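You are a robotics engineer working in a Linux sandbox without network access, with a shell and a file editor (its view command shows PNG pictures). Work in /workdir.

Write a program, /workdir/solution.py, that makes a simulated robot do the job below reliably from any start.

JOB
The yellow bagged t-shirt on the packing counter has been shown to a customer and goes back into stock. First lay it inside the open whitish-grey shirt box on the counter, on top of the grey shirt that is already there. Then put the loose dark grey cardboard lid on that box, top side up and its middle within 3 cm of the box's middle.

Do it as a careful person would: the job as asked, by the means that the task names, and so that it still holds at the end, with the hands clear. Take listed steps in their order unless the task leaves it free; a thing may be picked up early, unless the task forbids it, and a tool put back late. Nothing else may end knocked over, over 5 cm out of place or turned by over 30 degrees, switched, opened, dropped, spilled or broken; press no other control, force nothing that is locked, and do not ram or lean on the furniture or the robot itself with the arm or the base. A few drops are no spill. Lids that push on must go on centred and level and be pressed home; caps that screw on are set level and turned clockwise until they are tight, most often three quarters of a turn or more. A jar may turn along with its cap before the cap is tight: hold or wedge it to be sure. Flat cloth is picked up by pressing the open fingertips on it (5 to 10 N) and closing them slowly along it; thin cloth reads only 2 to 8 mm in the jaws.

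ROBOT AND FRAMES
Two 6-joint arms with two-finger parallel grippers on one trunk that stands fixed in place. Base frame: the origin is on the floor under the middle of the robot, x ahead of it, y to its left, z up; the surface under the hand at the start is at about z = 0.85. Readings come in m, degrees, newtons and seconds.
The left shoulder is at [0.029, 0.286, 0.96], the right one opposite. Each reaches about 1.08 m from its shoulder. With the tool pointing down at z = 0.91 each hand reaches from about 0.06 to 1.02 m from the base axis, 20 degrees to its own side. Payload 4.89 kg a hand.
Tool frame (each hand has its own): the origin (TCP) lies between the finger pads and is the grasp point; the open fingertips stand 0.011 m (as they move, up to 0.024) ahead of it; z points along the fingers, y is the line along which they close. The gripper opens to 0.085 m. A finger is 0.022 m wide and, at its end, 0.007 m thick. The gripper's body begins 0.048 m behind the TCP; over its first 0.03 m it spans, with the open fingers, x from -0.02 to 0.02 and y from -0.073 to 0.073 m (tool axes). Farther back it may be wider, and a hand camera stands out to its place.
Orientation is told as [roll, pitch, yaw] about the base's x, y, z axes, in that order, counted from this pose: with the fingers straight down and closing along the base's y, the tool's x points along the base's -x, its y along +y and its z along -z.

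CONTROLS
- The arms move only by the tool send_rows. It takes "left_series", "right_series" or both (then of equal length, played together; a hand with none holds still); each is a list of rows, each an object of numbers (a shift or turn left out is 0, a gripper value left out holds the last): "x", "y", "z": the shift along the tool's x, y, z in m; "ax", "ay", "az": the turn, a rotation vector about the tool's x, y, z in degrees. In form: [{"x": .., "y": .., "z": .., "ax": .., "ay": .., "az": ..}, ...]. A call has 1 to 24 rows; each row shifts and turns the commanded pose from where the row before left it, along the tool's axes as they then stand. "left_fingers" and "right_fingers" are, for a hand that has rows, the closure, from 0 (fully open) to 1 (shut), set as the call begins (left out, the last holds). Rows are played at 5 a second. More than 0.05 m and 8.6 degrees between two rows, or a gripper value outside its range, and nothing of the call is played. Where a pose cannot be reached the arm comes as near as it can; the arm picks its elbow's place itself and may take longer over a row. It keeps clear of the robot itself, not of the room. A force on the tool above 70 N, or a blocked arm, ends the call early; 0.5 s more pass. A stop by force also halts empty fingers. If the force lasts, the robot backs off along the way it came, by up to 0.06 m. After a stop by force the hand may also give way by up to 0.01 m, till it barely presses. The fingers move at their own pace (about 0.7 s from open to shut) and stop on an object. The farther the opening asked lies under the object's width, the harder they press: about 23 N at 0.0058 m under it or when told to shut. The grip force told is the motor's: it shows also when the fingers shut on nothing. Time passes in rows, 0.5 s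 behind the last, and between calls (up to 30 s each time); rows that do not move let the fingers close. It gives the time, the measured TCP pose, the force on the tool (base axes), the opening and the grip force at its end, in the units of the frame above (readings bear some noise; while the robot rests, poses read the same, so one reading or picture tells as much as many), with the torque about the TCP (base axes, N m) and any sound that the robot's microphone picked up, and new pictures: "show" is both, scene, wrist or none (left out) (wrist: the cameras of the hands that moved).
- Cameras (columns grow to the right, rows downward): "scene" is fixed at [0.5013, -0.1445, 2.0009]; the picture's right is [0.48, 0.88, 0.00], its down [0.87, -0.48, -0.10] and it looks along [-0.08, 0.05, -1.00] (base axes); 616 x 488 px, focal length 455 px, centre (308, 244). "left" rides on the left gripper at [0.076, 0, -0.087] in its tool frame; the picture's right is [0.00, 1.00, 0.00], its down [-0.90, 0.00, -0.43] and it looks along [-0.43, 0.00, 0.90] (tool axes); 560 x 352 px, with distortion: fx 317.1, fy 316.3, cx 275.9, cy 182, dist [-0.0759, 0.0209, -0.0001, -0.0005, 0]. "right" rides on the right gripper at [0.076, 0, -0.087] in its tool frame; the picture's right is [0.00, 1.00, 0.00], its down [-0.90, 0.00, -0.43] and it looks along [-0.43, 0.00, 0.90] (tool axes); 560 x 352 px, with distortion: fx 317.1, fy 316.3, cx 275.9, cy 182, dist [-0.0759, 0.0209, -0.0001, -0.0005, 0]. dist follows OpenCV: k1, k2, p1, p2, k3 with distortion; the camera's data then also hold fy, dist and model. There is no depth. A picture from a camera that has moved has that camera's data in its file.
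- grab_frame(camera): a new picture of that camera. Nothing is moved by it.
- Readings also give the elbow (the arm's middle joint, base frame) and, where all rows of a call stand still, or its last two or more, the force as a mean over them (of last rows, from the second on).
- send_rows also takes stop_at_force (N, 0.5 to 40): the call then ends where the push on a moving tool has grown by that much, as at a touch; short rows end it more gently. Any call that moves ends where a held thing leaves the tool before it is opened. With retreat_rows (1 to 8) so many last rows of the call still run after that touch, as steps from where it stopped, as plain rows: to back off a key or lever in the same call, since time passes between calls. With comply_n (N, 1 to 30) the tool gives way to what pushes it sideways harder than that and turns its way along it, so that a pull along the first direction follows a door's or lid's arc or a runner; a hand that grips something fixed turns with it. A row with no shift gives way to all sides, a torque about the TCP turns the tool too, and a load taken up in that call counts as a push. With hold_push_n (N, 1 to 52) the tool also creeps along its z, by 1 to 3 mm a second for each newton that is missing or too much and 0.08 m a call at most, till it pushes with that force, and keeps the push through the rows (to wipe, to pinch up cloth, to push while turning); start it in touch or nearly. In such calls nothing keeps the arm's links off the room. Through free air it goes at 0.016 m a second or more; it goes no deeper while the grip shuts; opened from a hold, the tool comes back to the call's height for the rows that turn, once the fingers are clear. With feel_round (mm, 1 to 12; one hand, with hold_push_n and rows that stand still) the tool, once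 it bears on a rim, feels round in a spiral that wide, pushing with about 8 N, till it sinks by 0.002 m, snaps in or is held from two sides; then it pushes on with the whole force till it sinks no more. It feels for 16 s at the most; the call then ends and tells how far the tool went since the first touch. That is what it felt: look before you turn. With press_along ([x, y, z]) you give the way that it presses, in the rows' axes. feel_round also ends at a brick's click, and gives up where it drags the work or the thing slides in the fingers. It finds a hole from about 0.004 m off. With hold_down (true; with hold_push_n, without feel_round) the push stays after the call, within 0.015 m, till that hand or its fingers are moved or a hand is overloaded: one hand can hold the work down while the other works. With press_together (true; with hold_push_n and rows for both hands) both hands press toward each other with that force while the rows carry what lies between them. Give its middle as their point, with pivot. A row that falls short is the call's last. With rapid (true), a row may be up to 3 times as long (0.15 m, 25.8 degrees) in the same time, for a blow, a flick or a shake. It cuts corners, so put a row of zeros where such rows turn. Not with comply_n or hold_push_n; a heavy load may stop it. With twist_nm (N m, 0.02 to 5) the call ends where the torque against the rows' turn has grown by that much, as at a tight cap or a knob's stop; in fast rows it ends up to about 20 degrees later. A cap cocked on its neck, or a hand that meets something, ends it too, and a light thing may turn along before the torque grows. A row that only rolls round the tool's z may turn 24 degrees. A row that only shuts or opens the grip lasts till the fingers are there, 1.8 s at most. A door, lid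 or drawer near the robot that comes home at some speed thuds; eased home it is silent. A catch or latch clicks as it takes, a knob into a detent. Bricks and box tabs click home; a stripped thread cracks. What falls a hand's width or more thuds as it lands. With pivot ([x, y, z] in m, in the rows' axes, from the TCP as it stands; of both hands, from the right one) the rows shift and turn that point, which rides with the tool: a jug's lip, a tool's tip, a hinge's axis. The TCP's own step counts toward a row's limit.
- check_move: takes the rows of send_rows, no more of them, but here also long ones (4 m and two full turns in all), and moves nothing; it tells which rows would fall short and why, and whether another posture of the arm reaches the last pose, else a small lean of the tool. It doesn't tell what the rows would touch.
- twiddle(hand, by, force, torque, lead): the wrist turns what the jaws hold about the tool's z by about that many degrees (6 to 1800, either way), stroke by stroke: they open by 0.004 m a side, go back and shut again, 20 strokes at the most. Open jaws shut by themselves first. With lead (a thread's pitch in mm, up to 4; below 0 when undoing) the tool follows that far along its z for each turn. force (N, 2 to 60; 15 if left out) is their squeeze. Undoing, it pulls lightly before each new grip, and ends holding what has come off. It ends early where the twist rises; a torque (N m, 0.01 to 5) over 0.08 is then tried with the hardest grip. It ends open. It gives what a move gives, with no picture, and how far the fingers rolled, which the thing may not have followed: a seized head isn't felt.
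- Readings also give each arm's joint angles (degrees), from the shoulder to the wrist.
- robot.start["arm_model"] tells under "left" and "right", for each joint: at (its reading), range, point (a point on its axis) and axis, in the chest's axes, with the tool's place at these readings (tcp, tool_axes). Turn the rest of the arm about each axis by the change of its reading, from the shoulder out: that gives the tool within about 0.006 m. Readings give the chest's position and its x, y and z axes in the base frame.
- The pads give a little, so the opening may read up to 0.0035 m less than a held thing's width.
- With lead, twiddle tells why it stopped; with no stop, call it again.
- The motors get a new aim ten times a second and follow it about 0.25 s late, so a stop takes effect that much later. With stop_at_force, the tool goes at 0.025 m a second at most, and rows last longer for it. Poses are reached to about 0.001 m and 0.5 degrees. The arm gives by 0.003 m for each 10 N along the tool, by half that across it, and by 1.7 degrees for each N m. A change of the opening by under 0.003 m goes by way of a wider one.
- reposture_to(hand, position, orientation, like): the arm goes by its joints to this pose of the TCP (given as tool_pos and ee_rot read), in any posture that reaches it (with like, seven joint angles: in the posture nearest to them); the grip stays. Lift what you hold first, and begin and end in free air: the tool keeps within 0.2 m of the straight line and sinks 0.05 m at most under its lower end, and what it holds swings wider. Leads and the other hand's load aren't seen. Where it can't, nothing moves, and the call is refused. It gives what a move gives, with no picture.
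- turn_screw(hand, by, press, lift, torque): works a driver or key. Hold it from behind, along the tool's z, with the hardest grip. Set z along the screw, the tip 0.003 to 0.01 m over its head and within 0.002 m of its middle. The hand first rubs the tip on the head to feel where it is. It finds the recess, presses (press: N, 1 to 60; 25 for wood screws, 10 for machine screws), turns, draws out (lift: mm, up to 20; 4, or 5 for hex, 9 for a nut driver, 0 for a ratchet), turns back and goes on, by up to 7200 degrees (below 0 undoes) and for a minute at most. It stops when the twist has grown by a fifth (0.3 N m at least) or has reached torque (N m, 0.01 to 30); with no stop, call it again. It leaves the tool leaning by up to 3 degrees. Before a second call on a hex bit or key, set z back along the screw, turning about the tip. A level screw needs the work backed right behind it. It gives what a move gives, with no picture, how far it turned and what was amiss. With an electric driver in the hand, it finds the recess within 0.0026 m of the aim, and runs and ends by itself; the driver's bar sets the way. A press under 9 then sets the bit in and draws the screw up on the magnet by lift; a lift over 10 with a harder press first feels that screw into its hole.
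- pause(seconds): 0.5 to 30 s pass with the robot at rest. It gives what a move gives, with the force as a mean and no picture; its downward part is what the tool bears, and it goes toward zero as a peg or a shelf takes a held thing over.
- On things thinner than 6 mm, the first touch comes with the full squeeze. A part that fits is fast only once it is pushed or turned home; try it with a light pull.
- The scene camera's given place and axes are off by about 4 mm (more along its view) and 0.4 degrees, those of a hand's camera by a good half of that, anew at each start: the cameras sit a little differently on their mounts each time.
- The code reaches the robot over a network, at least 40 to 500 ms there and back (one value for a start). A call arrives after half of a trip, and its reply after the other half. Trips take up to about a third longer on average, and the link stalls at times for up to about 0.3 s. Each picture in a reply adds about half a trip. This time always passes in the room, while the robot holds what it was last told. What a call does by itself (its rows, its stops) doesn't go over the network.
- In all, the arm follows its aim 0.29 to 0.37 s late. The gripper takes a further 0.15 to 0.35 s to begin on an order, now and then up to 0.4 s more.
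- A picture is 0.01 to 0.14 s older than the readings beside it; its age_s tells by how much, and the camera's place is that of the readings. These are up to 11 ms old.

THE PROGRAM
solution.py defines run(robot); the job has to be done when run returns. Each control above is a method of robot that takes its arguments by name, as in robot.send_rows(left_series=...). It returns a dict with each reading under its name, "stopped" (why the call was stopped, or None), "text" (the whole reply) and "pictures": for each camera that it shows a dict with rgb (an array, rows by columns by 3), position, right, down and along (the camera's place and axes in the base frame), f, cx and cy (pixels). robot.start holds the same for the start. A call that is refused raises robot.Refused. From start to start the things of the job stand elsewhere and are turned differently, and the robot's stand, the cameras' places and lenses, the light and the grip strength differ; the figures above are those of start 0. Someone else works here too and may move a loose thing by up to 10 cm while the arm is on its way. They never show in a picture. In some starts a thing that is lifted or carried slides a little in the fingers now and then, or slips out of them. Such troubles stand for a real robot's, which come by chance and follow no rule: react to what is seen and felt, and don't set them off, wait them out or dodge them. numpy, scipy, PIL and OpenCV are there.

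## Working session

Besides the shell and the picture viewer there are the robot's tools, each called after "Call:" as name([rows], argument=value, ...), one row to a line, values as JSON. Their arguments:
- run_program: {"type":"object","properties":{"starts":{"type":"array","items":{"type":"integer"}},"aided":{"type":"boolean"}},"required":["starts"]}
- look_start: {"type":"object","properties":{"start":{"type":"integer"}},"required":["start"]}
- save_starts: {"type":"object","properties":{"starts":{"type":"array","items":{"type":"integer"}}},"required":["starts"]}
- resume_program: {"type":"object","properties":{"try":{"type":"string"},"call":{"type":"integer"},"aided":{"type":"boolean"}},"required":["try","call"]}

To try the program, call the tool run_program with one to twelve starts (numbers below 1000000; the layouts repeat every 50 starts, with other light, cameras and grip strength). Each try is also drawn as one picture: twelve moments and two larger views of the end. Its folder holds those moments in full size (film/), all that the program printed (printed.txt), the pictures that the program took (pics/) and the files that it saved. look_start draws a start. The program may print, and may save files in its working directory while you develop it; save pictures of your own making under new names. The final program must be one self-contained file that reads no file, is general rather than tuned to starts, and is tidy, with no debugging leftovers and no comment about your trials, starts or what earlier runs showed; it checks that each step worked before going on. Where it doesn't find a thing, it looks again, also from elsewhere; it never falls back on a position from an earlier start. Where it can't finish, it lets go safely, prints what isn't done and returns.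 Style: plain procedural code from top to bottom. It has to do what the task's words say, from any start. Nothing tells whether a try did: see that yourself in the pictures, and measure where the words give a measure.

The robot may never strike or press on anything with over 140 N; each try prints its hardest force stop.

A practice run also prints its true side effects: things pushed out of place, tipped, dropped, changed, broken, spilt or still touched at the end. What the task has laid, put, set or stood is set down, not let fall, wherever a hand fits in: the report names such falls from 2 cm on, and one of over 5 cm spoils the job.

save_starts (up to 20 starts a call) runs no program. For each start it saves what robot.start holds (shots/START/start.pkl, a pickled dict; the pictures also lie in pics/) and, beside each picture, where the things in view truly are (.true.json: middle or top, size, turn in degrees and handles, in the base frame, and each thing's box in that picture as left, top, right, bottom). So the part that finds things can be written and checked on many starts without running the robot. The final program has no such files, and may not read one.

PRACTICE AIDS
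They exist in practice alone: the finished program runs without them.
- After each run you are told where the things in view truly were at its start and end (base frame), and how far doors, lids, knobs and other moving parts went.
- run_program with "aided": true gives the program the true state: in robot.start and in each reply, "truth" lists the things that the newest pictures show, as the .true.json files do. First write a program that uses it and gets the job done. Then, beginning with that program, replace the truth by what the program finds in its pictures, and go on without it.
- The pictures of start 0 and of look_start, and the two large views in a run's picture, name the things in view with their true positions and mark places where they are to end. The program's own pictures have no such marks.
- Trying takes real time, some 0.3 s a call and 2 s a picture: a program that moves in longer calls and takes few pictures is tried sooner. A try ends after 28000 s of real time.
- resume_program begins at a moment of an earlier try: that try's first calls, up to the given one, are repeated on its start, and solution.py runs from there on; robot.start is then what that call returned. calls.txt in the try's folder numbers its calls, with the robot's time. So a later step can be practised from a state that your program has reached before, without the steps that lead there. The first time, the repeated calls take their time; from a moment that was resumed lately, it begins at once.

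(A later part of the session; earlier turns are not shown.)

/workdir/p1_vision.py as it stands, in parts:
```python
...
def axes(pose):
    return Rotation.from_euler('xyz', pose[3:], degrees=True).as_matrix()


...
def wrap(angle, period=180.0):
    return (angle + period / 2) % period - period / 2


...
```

```bash
cd /workdir && cat lib0.py truth.py tv.py vis0.py mont.py; cat solution.py | head -80
```

```text
import numpy as np, cv2, pickle
from scipy.spatial.transform import Rotation as Rot, Slerp
R0=np.diag([-1.,1,-1])
ST={}
def pose(h,r=None):
    r=r or ST['r']
    return np.array(r[h+'_tool_pos']),Rot.from_euler('xyz',r[h+'_ee_rot'],degrees=True).as_matrix()@R0
def down(yaw): return Rot.from_euler('z',yaw,degrees=True).as_matrix()@R0
def rows(p,R,path):
    out=[]
    for q,Q in path:
        d=R.T@(np.array(q)-p);a=Rot.from_matrix(R.T@Q).as_rotvec(degrees=True)
        out.append(dict(x=d[0],y=d[1],z=d[2],ax=a[0],ay=a[1],az=a[2]));p,R=np.array(q),Q
    return [{k:float(v) for k,v in o.items()} for o in out]
def show(tag,r):
    print(tag,'t',r['time_s'],'stop',r['stopped'])
    for h in('left','right'):
        if h+'_tool_pos' in r: print('   ',h,r[h+'_tool_pos'],r[h+'_ee_rot'],'F',r[h+'_ft_force'],'T',r[h+'_ft_torque'],'w',r[h+'_gripper_width'],r[h+'_finger_force'])
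def move(robot,tag,step=0.04,ang=8,n=None,**kw):
    tg={h:kw.pop(h) for h in('left','right') if h in kw}
    N=n or 1
    for h,(q,Q) in tg.items():
        p,R=pose(h)
        N=max(N,int(np.ceil(np.linalg.norm(np.array(q)-p)/step)),int(np.ceil(Rot.from_matrix(R.T@Q).magnitude()*57.3/ang)))
    ser={}
    for h,(q,Q) in tg.items():
        p,R=pose(h);s=Slerp([0,1],Rot.from_matrix([R,Q]))
        ser[h]=rows(p,R,[(p+(np.array(q)-p)*t,s(t).as_matrix()) for t in np.arange(1,N+1)/N])
    for i in range(0,N,24):
        r=robot.send_rows(**{h+'_series':ser[h][i:i+24] for h in ser},**kw)
        ST['r']={**ST['r'],**r}
        if r['stopped']: break
    show(tag,r);return r
def call(robot,tag,**kw):
    r=robot.send_rows(**kw);ST['r']={**ST['r'],**r};show(tag,r);return r
def main3(T):
    o={}
    for t in T:
        n=t['name']
        if 'centre' not in t: continue
        if n=='bagged t-shirt' and t['size'][0]<0.19: o['shirt']=t
        elif n=='bagged t-shirt': o['grey']=t
        elif n.endswith('box lid') and 'shirt' in n: o['lid']=t
        elif n.endswith('shirt box'): o['box']=t
    return o
def truth(robot):
    r=robot.grab_frame(camera='scene');o=main3(r['truth'])
    for k,t in o.items(): print('      ',k,t['centre'],t['yaw'],t['tilt'],t['size'])
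    return o
def tip(w): return float(np.interp(w,[0,0.017,0.032,0.051,0.067,0.085],[0.024,0.0244,0.0233,0.0205,0.0169,0.011]))
def hands(c,phi,half,w,lean):
    u=np.array([np.cos(np.radians(phi)),np.sin(np.radians(phi)),0]);o={}
    for h,s in(('left',1),('right',-1)):
        R=Rot.from_euler('xz',[-s*lean,phi-90],degrees=True).as_matrix()@R0
        o[h]=(np.array(c)+s*half*u-R@[0,s*w/2,tip(w)],R)
    return o
def phi_of(t): return (t['yaw'])%180
import json,pickle,glob,os,numpy as np
def things(s):
    T={}
    for c in ['scene','left','right']:
        for t in json.load(open(f'shots/{s}/pics/000_{c}.true.json'))['things']:
            if 'centre' in t: T[(t['name'],tuple(t['centre']))]=t
    return list(T.values())
def main3(T):
    o={}
    for t in T:
        n=t['name']
        if 'centre' not in t: continue
        if n=='bagged t-shirt' and t['size'][0]<0.19: o['shirt']=t
        elif n=='bagged t-shirt': o['grey']=t
        elif n.endswith('box lid') and 'shirt' in n: o['lid']=t
        elif n.endswith('shirt box'): o['box']=t
    return o
def corners(t):
    a=np.radians(t['yaw']);u=np.array([np.cos(a),np.sin(a)]);v=np.array([-u[1],u[0]])
    c=np.array(t['centre'][:2]);w,l=t['size'][:2]
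    return np.array([c+i*w/2*u+j*l/2*v for i,j in[(1,1),(1,-1),(-1,-1),(-1,1)]])
from p1_vision import *
import truth,pickle,time,sys
for n in('scene','left','right'): mounts[n]=np.zeros(6)
TOP={'shirt':0.876,'box':0.935,'lid':0.925}
def tp(t): return np.array([*t['centre'][:2],t['foot_top_z'][1],0,0,wrap(t['yaw']-90)])
if __name__=='__main__':
  for s in range(40):
    st=pickle.load(open(f'shots/{s}/start.pkl','rb'));o=truth.main3(truth.things(s))
    pic=dict(st['pictures']['scene'],name='scene');t=time.time();out=[]
    for k in TOP:
        p,sc=search(k,[pic],(0.6,0),0.55,TOP[k],np.arange(-90,90,3.),cell=0.004)
        out.append(f"{k} {sc:.2f} d{apart(p,tp(o[k]))*1000:4.0f}")
    print(s,*out,f'{time.time()-t:.1f}s')
import numpy as np, cv2, pickle
from truth import *
def project(pic,P):
    d=np.asarray(P,float)-pic['position']
    z=d@pic['along'];x=d@pic['right']/z;y=d@pic['down']/z
    if 'dist' in pic:
        k1,k2,p1,p2,k3=pic['dist'];r=x*x+y*y;g=1+r*(k1+r*(k2+r*k3))
        x,y=x*g+2*p1*x*y+p2*(r+2*x*x),y*g+p1*(r+2*y*y)+2*p2*x*y
    return np.stack([pic['f']*x+pic['cx'],pic.get('fy',pic['f'])*y+pic['cy']],-1)
def rect(pic,t,z,res=0.0005,m=0.03):
    a=np.radians(t['yaw']);u=np.array([np.cos(a),np.sin(a),0]);v=np.array([-u[1],u[0],0])
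    w,l=t['size'][:2]
    U=np.arange(-w/2-m,w/2+m+1e-9,res);V=np.arange(-l/2-m,l/2+m+1e-9,res)
    P=np.array([*t['centre'][:2],z])+U[:,None,None]*u+V[None,:,None]*v
    q=project(pic,P).astype(np.float32)
    im=cv2.remap(pic['rgb'],q[...,0],q[...,1],cv2.INTER_CUBIC)
    k=int(m/res)
    for r_ in (k,im.shape[0]-1-k): im[r_,::12]=(255,0,0)
    for r_ in (k,im.shape[1]-1-k): im[::12,r_]=(255,0,0)
    return im
import sys
from PIL import Image, ImageDraw
out=sys.argv[1];n=int(sys.argv[2]);sc=float(sys.argv[3]);fs=sys.argv[4:]
ims=[Image.open(f).convert('RGB') for f in fs]
ims=[i.resize((int(i.width*sc),int(i.height*sc)),Image.LANCZOS) for i in ims]
W=max(i.width for i in ims);H=max(i.height for i in ims)
im=Image.new('RGB',(W*n,H*((len(ims)+n-1)//n)))
for k,i in enumerate(ims):
    ImageDraw.Draw(i).text((2,2),'/'.join(fs[k].split('/')[-3:]).replace('pics/',''),fill=(255,0,255))
    im.paste(i,((k%n)*W,(k//n)*H))
im.save(out)
import numpy as np, cv2, pickle
from scipy.spatial.transform import Rotation as Rot, Slerp
R0=np.diag([-1.,1,-1])
ST={}
def pose(h,r=None):
    r=r or ST['r']
    return np.array(r[h+'_tool_pos']),Rot.from_euler('xyz',r[h+'_ee_rot'],degrees=True).as_matrix()@R0
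def down(yaw): return Rot.from_euler('z',yaw,degrees=True).as_matrix()@R0
def rows(p,R,path):
    out=[]
    for q,Q in path:
        d=R.T@(np.array(q)-p);a=Rot.from_matrix(R.T@Q).as_rotvec(degrees=True)
        out.append(dict(x=d[0],y=d[1],z=d[2],ax=a[0],ay=a[1],az=a[2]));p,R=np.array(q),Q
    return [{k:float(v) for k,v in o.items()} for o in out]
def show(tag,r):
    return
    for h in('left','right'):
        if h+'_tool_pos' in r: print('   ',h,r[h+'_tool_pos'],r[h+'_ee_rot'],'F',r[h+'_ft_force'],'T',r[h+'_ft_torque'],'w',r[h+'_gripper_width'],r[h+'_finger_force'])
def move(robot,tag,step=0.04,ang=8,n=None,**kw):
    tg={h:kw.pop(h) for h in('left','right') if h in kw}
    N=n or 1
    for h,(q,Q) in tg.items():
        p,R=pose(h)
        N=max(N,int(np.ceil(np.linalg.norm(np.array(q)-p)/step)),int(np.ceil(Rot.from_matrix(R.T@Q).magnitude()*57.3/ang)))
    ser={}
    for h,(q,Q) in tg.items():
        p,R=pose(h);s=Slerp([0,1],Rot.from_matrix([R,Q]))
        ser[h]=rows(p,R,[(p+(np.array(q)-p)*t,s(t).as_matrix()) for t in np.arange(1,N+1)/N])
    for i in range(0,N,24):
        r=robot.send_rows(**{h+'_series':ser[h][i:i+24] for h in ser},**kw)
        ST['r']={**ST['r'],**r}
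        if r['stopped']: break
    show(tag,r);return r
def call(robot,tag,**kw):
    r=robot.send_rows(**kw);ST['r']={**ST['r'],**r};show(tag,r);return r
def main3(T):
    o={}
    for t in T:
        n=t['name']
        if 'centre' not in t: continue
        if n=='bagged t-shirt' and t['size'][0]<0.19: o['shirt']=t
        elif n=='bagged t-shirt': o['grey']=t
        elif n.endswith('box lid') and 'shirt' in n: o['lid']=t
        elif n.endswith('shirt box'): o['box']=t
    return o
def truth(robot):
    r=robot.grab_frame(camera='scene');o=main3(r['truth'])
    for k,t in [("shirt",o["shirt"])]: print('      ',k,t['centre'],t['yaw'],t['tilt'],t['size'])
    return o
def tip(w): return float(np.interp(w,[0,0.017,0.032,0.051,0.067,0.085],[0.024,0.0244,0.0233,0.0205,0.0169,0.011]))
def hands(c,phi,half,w,lean):
    u=np.array([np.cos(np.radians(phi)),np.sin(np.radians(phi)),0]);o={}
    for h,s in(('left',1),('right',-1)):
        R=Rot.from_euler('xz',[-s*lean,phi-90],degrees=True).as_matrix()@R0
        o[h]=(np.array(c)+s*half*u-R@[0,s*w/2,tip(w)],R)
    return o
def phi_of(t): return (t['yaw'])%180
def run(robot):
    ST['r']=robot.start
    o=main3(robot.start['truth'])
    c=np.array(o['shirt']['centre'])
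    r=move(robot,'above',left=([c[0],c[1],0.92],down(0)))
    c=np.array(truth(robot)['shirt']['centre'])
    r=move(robot,'above',left=([c[0],c[1],0.895],down(0)))
    r=move(robot,'touch',left=([c[0],c[1],0.87],down(0)),step=0.004,stop_at_force=4)
    def P(tag,r): print(tag,r['stopped'],r['left_tool_pos'],r['left_ee_rot'],r['left_ft_force'],r['left_ft_torque'],r['left_gripper_width'])
    for F in (5,9,14):
        r=call(robot,'press',left_series=[{}]*5,hold_push_n=F);P('press',r)
        for sg in (1,-1):
            r=call(robot,'turn',left_series=[{'az':2*sg}]*10,hold_push_n=F);P(f'turn {F}',r)
            truth(robot)
    for k,sg in (('y',-1),('y',1),('x',1),('x',-1)):
        r=call(robot,'drag',left_series=[{k:0.005*sg}]*8,hold_push_n=9);P(f'drag {k}',r)
        truth(robot)
    for i in range(3):
        r=call(robot,'zero',left_series=[{}]*3);P('zero',r)
    r=call(robot,'zero',left_series=[{'z':-0.05}]*2);P('up',r)
    for i in range(8):
        r=call(robot,'zero',left_series=[{'z':0.002}]*2);P('dn',r)
    for i in range(4):
```

```bash
cd /workdir && time python3 tv.py
```

```text
0 shirt 0.64 d   9 box 0.66 d   9 lid 0.66 d   8 2.3s
1 shirt 0.81 d  11 box 0.81 d  23 lid 0.71 d  10 2.4s
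2 shirt 0.79 d  29 box 0.66 d  11 lid 0.63 d  23 2.4s
3 shirt 0.82 d  13 box 0.80 d  20 lid 0.80 d   4 2.3s
4 shirt 0.58 d  17 box 0.78 d   5 lid 0.69 d  20 2.7s
5 shirt 0.83 d  18 box 0.80 d  13 lid 0.75 d  13 2.5s
6 shirt 0.72 d   3 box 0.70 d   2 lid 0.69 d   9 2.6s
7 shirt 0.74 d  14 box 0.61 d  43 lid 0.59 d 476 2.6s
8 shirt 0.79 d   5 box 0.85 d   5 lid 0.85 d  12 3.1s
9 shirt 0.79 d   9 box 0.64 d   7 lid 0.85 d   4 2.6s
10 shirt 0.79 d  12 box 0.75 d  18 lid 0.77 d   4 2.4s
11 shirt 0.75 d   9 box 0.78 d   5 lid 0.79 d   6 2.6s
12 shirt 0.77 d  11 box 0.74 d  15 lid 0.66 d   4 2.4s
13 shirt 0.68 d   6 box 0.68 d   4 lid 0.77 d   4 2.4s
14 shirt 0.64 d   8 box 0.68 d  38 lid 0.63 d 514 2.5s
15 shirt 0.77 d   9 box 0.81 d  10 lid 0.78 d  12 2.4s
16 shirt 0.83 d  14 box 0.60 d 561 lid 0.77 d  12 2.4s
17 shirt 0.74 d  15 box 0.81 d   6 lid 0.76 d   8 2.9s
18 shirt 0.63 d   8 box 0.74 d   5 lid 0.64 d 538 2.7s
19 shirt 0.52 d   9 box 0.80 d  13 lid 0.62 d   9 2.5s
20 shirt 0.80 d  17 box 0.82 d   8 lid 0.63 d   2 2.5s
21 shirt 0.81 d   1 box 0.63 d  49 lid 0.84 d   2 2.7s
22 shirt 0.69 d  25 box 0.69 d  10 lid 0.81 d  15 2.5s
23 shirt 0.82 d  13 box 0.67 d  12 lid 0.81 d  10 2.5s
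24 shirt 0.76 d   5 box 0.77 d  18 lid 0.72 d   6 2.5s
25 shirt 0.79 d  15 box 0.67 d  12 lid 0.77 d  10 2.4s
26 shirt 0.71 d  16 box 0.85 d  12 lid 0.69 d   4 2.8s
27 shirt 0.69 d   4 box 0.73 d   8 lid 0.83 d   6 2.6s
28 shirt 0.82 d  23 box 0.62 d 440 lid 0.81 d  18 2.8s
29 shirt 0.81 d   7 box 0.63 d   9 lid 0.73 d  12 2.5s
30 shirt 0.79 d  13 box 0.69 d   7 lid 0.80 d   6 2.7s
31 shirt 0.76 d   6 box 0.80 d   5 lid 0.80 d   8 2.8s
32 shirt 0.83 d   9 box 0.82 d   5 lid 0.81 d   6 2.8s
33 shirt 0.79 d  12 box 0.70 d  12 lid 0.81 d  13 3.0s
34 shirt 0.78 d   9 box 0.72 d  50 lid 0.85 d   6 2.8s
35 shirt 0.79 d  13 box 0.83 d   6 lid 0.84 d   2 2.8s
36 shirt 0.82 d  13 box 0.85 d   6 lid 0.75 d   2 3.2s
37 shirt 0.69 d  12 box 0.77 d  24 lid 0.81 d   3 3.1s
38 shirt 0.72 d  11 box 0.80 d   4 lid 0.69 d   2 3.1s
39 shirt 0.81 d  12 box 0.67 d  10 lid 0.80 d   4 3.1s
real	1m46.800s
user	2m3.525s
sys	0m11.656s
```

```bash
cd /workdir && python3 mont.py /tmp/m.png 2 1.3 runs/006_start0/pics/*scene*.png 2>/dev/null; ls runs/006_start0/pics; python3 -c "
import pickle
d=pickle.load(open('runs/006_start0/data.pkl','rb'))
for x in d['D']: print(x['tag'],x['cam'],[k for k in x['pic']],[k for k in x['read']][:6])
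print(d['o']['box'])
"
```

```text
000_left.json
000_left.png
000_right.json
000_right.png
000_scene.json
000_scene.png
001_scene.json
001_scene.png
002_left.json
002_left.png
002_right.json
002_right.png
003_left.json
003_left.png
003_right.json
003_right.png
005_left.json
005_left.png
006_left.json
006_left.png
006_right.json
006_right.png
008_right.json
008_right.png
009_right.json
009_right.png
011_right.json
011_right.png
park scene ['position', 'right', 'down', 'along', 'f', 'cx', 'cy', 'age_s', 'rgb'] ['stopped', 'time_s', 'left_tool_pos', 'left_ee_rot', 'left_ft_force', 'left_ft_torque']
a right ['position', 'right', 'down', 'along', 'f', 'cx', 'cy', 'fy', 'dist', 'model', 'age_s', 'rgb'] ['stopped', 'time_s', 'left_tool_pos', 'left_ee_rot', 'left_ft_force', 'left_ft_torque']
a left ['position', 'right', 'down', 'along', 'f', 'cx', 'cy', 'fy', 'dist', 'model', 'age_s', 'rgb'] ['stopped', 'time_s', 'left_tool_pos', 'left_ee_rot', 'left_ft_force', 'left_ft_torque']
b right ['position', 'right', 'down', 'along', 'f', 'cx', 'cy', 'fy', 'dist', 'model', 'age_s', 'rgb'] ['stopped', 'time_s', 'left_tool_pos', 'left_ee_rot', 'left_ft_force', 'left_ft_torque']
b left ['position', 'right', 'down', 'along', 'f', 'cx', 'cy', 'fy', 'dist', 'model', 'age_s', 'rgb'] ['stopped', 'time_s', 'left_tool_pos', 'left_ee_rot', 'left_ft_force', 'left_ft_torque']
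c left ['position', 'right', 'down', 'along', 'f', 'cx', 'cy', 'fy', 'dist', 'model', 'age_s', 'rgb'] ['stopped', 'time_s', 'left_tool_pos', 'left_ee_rot', 'left_ft_force', 'left_ft_torque']
d right ['position', 'right', 'down', 'along', 'f', 'cx', 'cy', 'fy', 'dist', 'model', 'age_s', 'rgb'] ['stopped', 'time_s', 'left_tool_pos', 'left_ee_rot', 'left_ft_force', 'left_ft_torque']
d left ['position', 'right', 'down', 'along', 'f', 'cx', 'cy', 'fy', 'dist', 'model', 'age_s', 'rgb'] ['stopped', 'time_s', 'left_tool_pos', 'left_ee_rot', 'left_ft_force', 'left_ft_torque']
e right ['position', 'right', 'down', 'along', 'f', 'cx', 'cy', 'fy', 'dist', 'model', 'age_s', 'rgb'] ['stopped', 'time_s', 'left_tool_pos', 'left_ee_rot', 'left_ft_force', 'left_ft_torque']
f right ['position', 'right', 'down', 'along', 'f', 'cx', 'cy', 'fy', 'dist', 'model', 'age_s', 'rgb'] ['stopped', 'time_s', 'left_tool_pos', 'left_ee_rot', 'left_ft_force', 'left_ft_torque']
g right ['position', 'right', 'down', 'along', 'f', 'cx', 'cy', 'fy', 'dist', 'model', 'age_s', 'rgb'] ['stopped', 'time_s', 'left_tool_pos', 'left_ee_rot', 'left_ft_force', 'left_ft_torque']
{'name': 'dark-lidded Brindleshaw shirt box', 'centre': [0.442, -0.024, 0.892], 'size': [0.225, 0.339, 0.085], 'yaw': -2.0, 'tilt': 0, 'foot_top_z': [0.85, 0.935]}
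```

```bash
cd /workdir && python3 mont.py /tmp/m.png 2 1.4 runs/006_start0/pics/001_scene.png runs/006_start5/pics/001_scene.png runs/006_start5/pics/002_left.png runs/006_start5/pics/003_left.png; sed -n 1,5p runs/006_start5/calls.txt | cut -c1-300
```

```text
1 3.4 s send_rows
2 6.8 s send_rows
3 9.9 s send_rows
4 14.7 s send_rows
5 18.7 s send_rows
```

View /tmp/m.png

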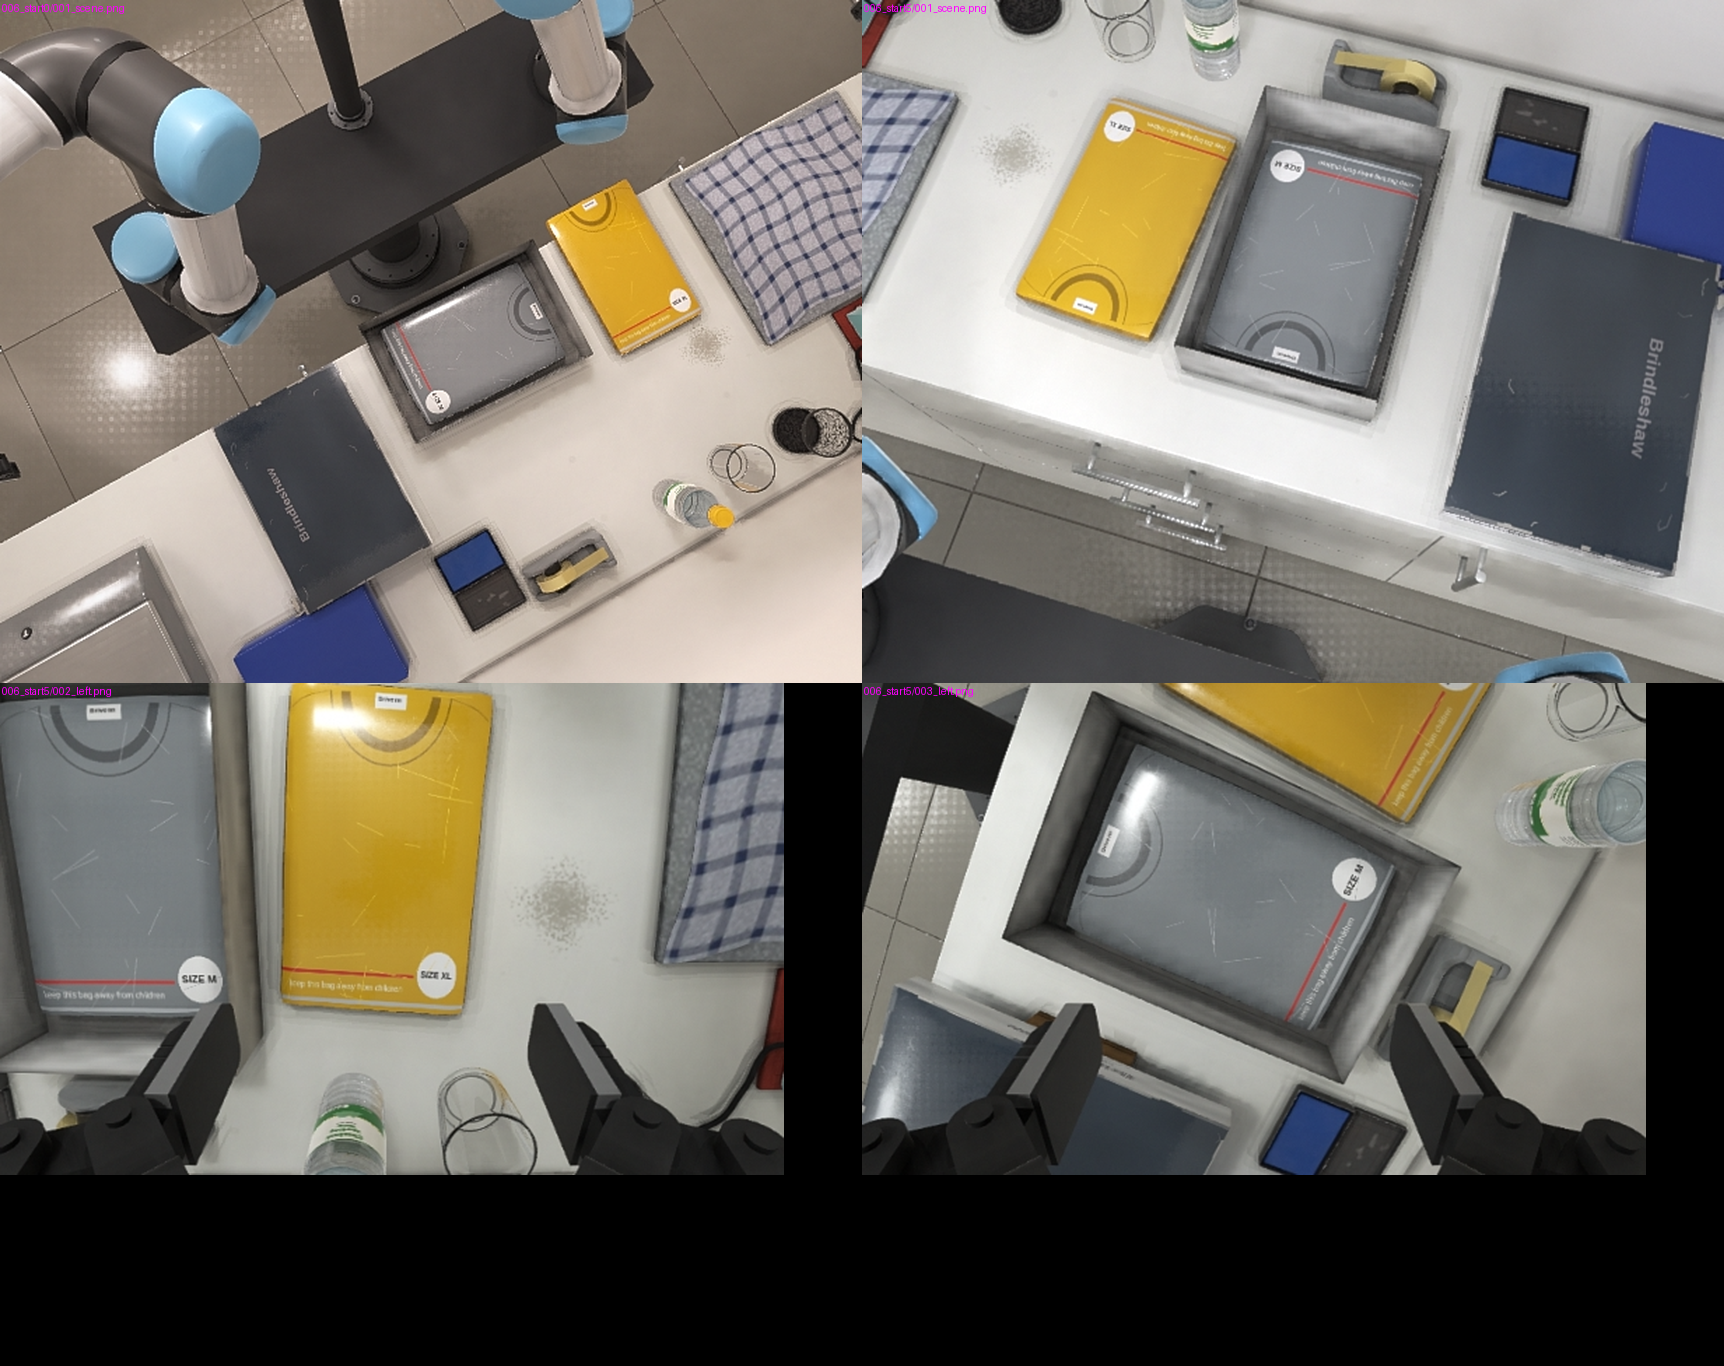

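```bash
cd /workdir && cat > p2_motion.py <<'EOF'


# ---------------------------------------------------------------- moving the hands

SIDE = {'left': 1, 'right': -1}
DOWN = np.diag([-1.0, 1.0, -1.0])
PARK = {'left': np.array([0.33, 0.62, 1.25, 0, 0, 0]), 'right': np.array([0.33, -0.66, 1.25, 0, 0, 0])}
CLEAR = 1.13        # the hands travel above this height
OPEN = 0.085

reading = {}        # the robot's newest readings
aim = {}            # per hand: the pose that it was last told to take


def hand_pose(hand):
    return np.array([*reading[hand + '_tool_pos'], *reading[hand + '_ee_rot']])


def raised(pose, height):
    return pose + [0, 0, height, 0, 0, 0]


def at_height(pose, z):
    return raised(pose, z - pose[2])


def between(start, goal, count):
    return list(np.linspace(start, goal, count + 1)[1:])


def row_count(start, goal, step=0.04, turn=7.0):
    return int(np.ceil(max(np.linalg.norm((goal - start)[:3]) / step, np.abs(goal - start)[3:].sum() / turn, 1)))


def rows_along(start, path):
    rows = []
    for pose in path:
        frame = axes(start) @ DOWN
        shift = (pose[:3] - start[:3]) @ frame
        turn = Rotation.from_matrix(frame.T @ axes(pose) @ DOWN).as_rotvec(degrees=True)
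        rows.append(dict(zip(('x', 'y', 'z', 'ax', 'ay', 'az'), map(float, (*shift, *turn)))))
        start = pose
    return rows


def play(robot, paths, opening=None, **options):
    """Send the hands along their paths of poses.  Gives why they were stopped, or None."""
    if opening is not None:
        options.update({hand + '_fingers': 1 - opening / OPEN for hand in paths})
    for first in range(0, max(map(len, paths.values())), 24):
        parts = {hand: path[first:first + 24] for hand, path in paths.items()}
        reading.update(robot.send_rows(**{hand + '_series': rows_along(aim[hand], part)
                                          for hand, part in parts.items()}, **options))
        for hand, part in parts.items():
            lost = reading['stopped'] or np.linalg.norm(hand_pose(hand)[:3] - part[-1][:3]) > 0.008
            aim[hand] = hand_pose(hand) if lost else part[-1]
        if reading['stopped']:
            return reading['stopped']
    return None


def move(robot, goals, step=0.04, rest=0, **options):
    """Move the hands straight to their goals, then rest for so many rows."""
    count = max(row_count(aim[hand], goal, step) for hand, goal in goals.items())
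    return play(robot, {hand: between(aim[hand], goal, count) + [goal] * rest for hand, goal in goals.items()},
                **options)


def reach(robot, goals, **options):
    """Move through free air, going on after a stop.  Tells whether the hands arrived."""
    for _ in range(3):
        move(robot, goals, **options)
        if all(np.linalg.norm(hand_pose(hand)[:3] - goal[:3]) < 0.004 for hand, goal in goals.items()):
            return True
    return False


def travel(robot, goals, **options):
    """Rise clear of the counter's things, then go to goals that lie above them."""
    low = {hand: at_height(aim[hand], CLEAR) for hand in goals if aim[hand][2] < CLEAR - 0.005}
    if low:
        reach(robot, low)
    return reach(robot, goals, **options)


def picture(robot, name):
    pic = dict(robot.grab_frame(camera=name)['pictures'][name], name=name)
    if name in SIDE:
        pic['opening'] = reading[name + '_gripper_width']
    return pic


def viewpoint(pose, yaw, height=0.42):
    """The hand's pose that puts its camera straight above a thing."""
    hand = np.array([0, 0, 0, 0, 19.0, yaw])
    hand[:3] = pose[:3] + [0, 0, height] - axes(hand) @ DOWN @ [0.076, 0, -0.087]
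    return hand
EOF
cat > t_survey.py <<'EOF'

import pickle
def main3(T):
    o={}
    for t in T:
        n=t['name']
        if 'centre' not in t: continue
        if n=='bagged t-shirt' and t['size'][0]<0.19: o['shirt']=t
        elif n=='bagged t-shirt': o['grey']=t
        elif n.endswith('box lid') and 'shirt' in n: o['lid']=t
        elif n.endswith('shirt box'): o['box']=t
    return o
def tp(t): return np.array([*t['centre'][:2],t['foot_top_z'][1],0,0,wrap(t['yaw']-90)])
def run(robot):
    reading.update(robot.start)
    for h in SIDE: aim[h]=hand_pose(h)
    pics=[]
    ok=[travel(robot,PARK,rest=2,opening=OPEN)]
    r=robot.grab_frame(camera='scene');T=r['truth']
    pics.append(dict(r['pictures']['scene'],name='scene'))
    o={k:tp(t) for k,t in main3(T).items()}
    for goals in ({'left':viewpoint(o['shirt'],0),'right':viewpoint(o['lid'],90)},
                  {'left':viewpoint(o['box'],90),'right':viewpoint(o['lid'],-90)},
                  {'left':viewpoint(o['box'],-90),'right':PARK['right']}):
        ok.append(travel(robot,goals,rest=2))
        for h in goals:
            if goals[h] is not PARK[h]: pics.append(picture(robot,h))
    print(ok,reading['time_s'],[np.round(hand_pose(h)-aim[h],4).tolist() for h in SIDE])
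    pickle.dump({'pics':pics,'T':T},open('survey.pkl','wb'))
EOF
cat p1_vision.py p2_motion.py t_survey.py > solution.py; python3 -c "
from solution import *
print(viewpoint(np.array([.5,0,.935,0,0,0]),0), axes(viewpoint(np.array([.5,0,.935,0,0,0]),0))@DOWN@[-.43,0,.9])"
```

```text
[ 0.54353498  0.          1.2479967   0.         19.          0.        ] [ 0.11356165  0.         -0.99096102]
```

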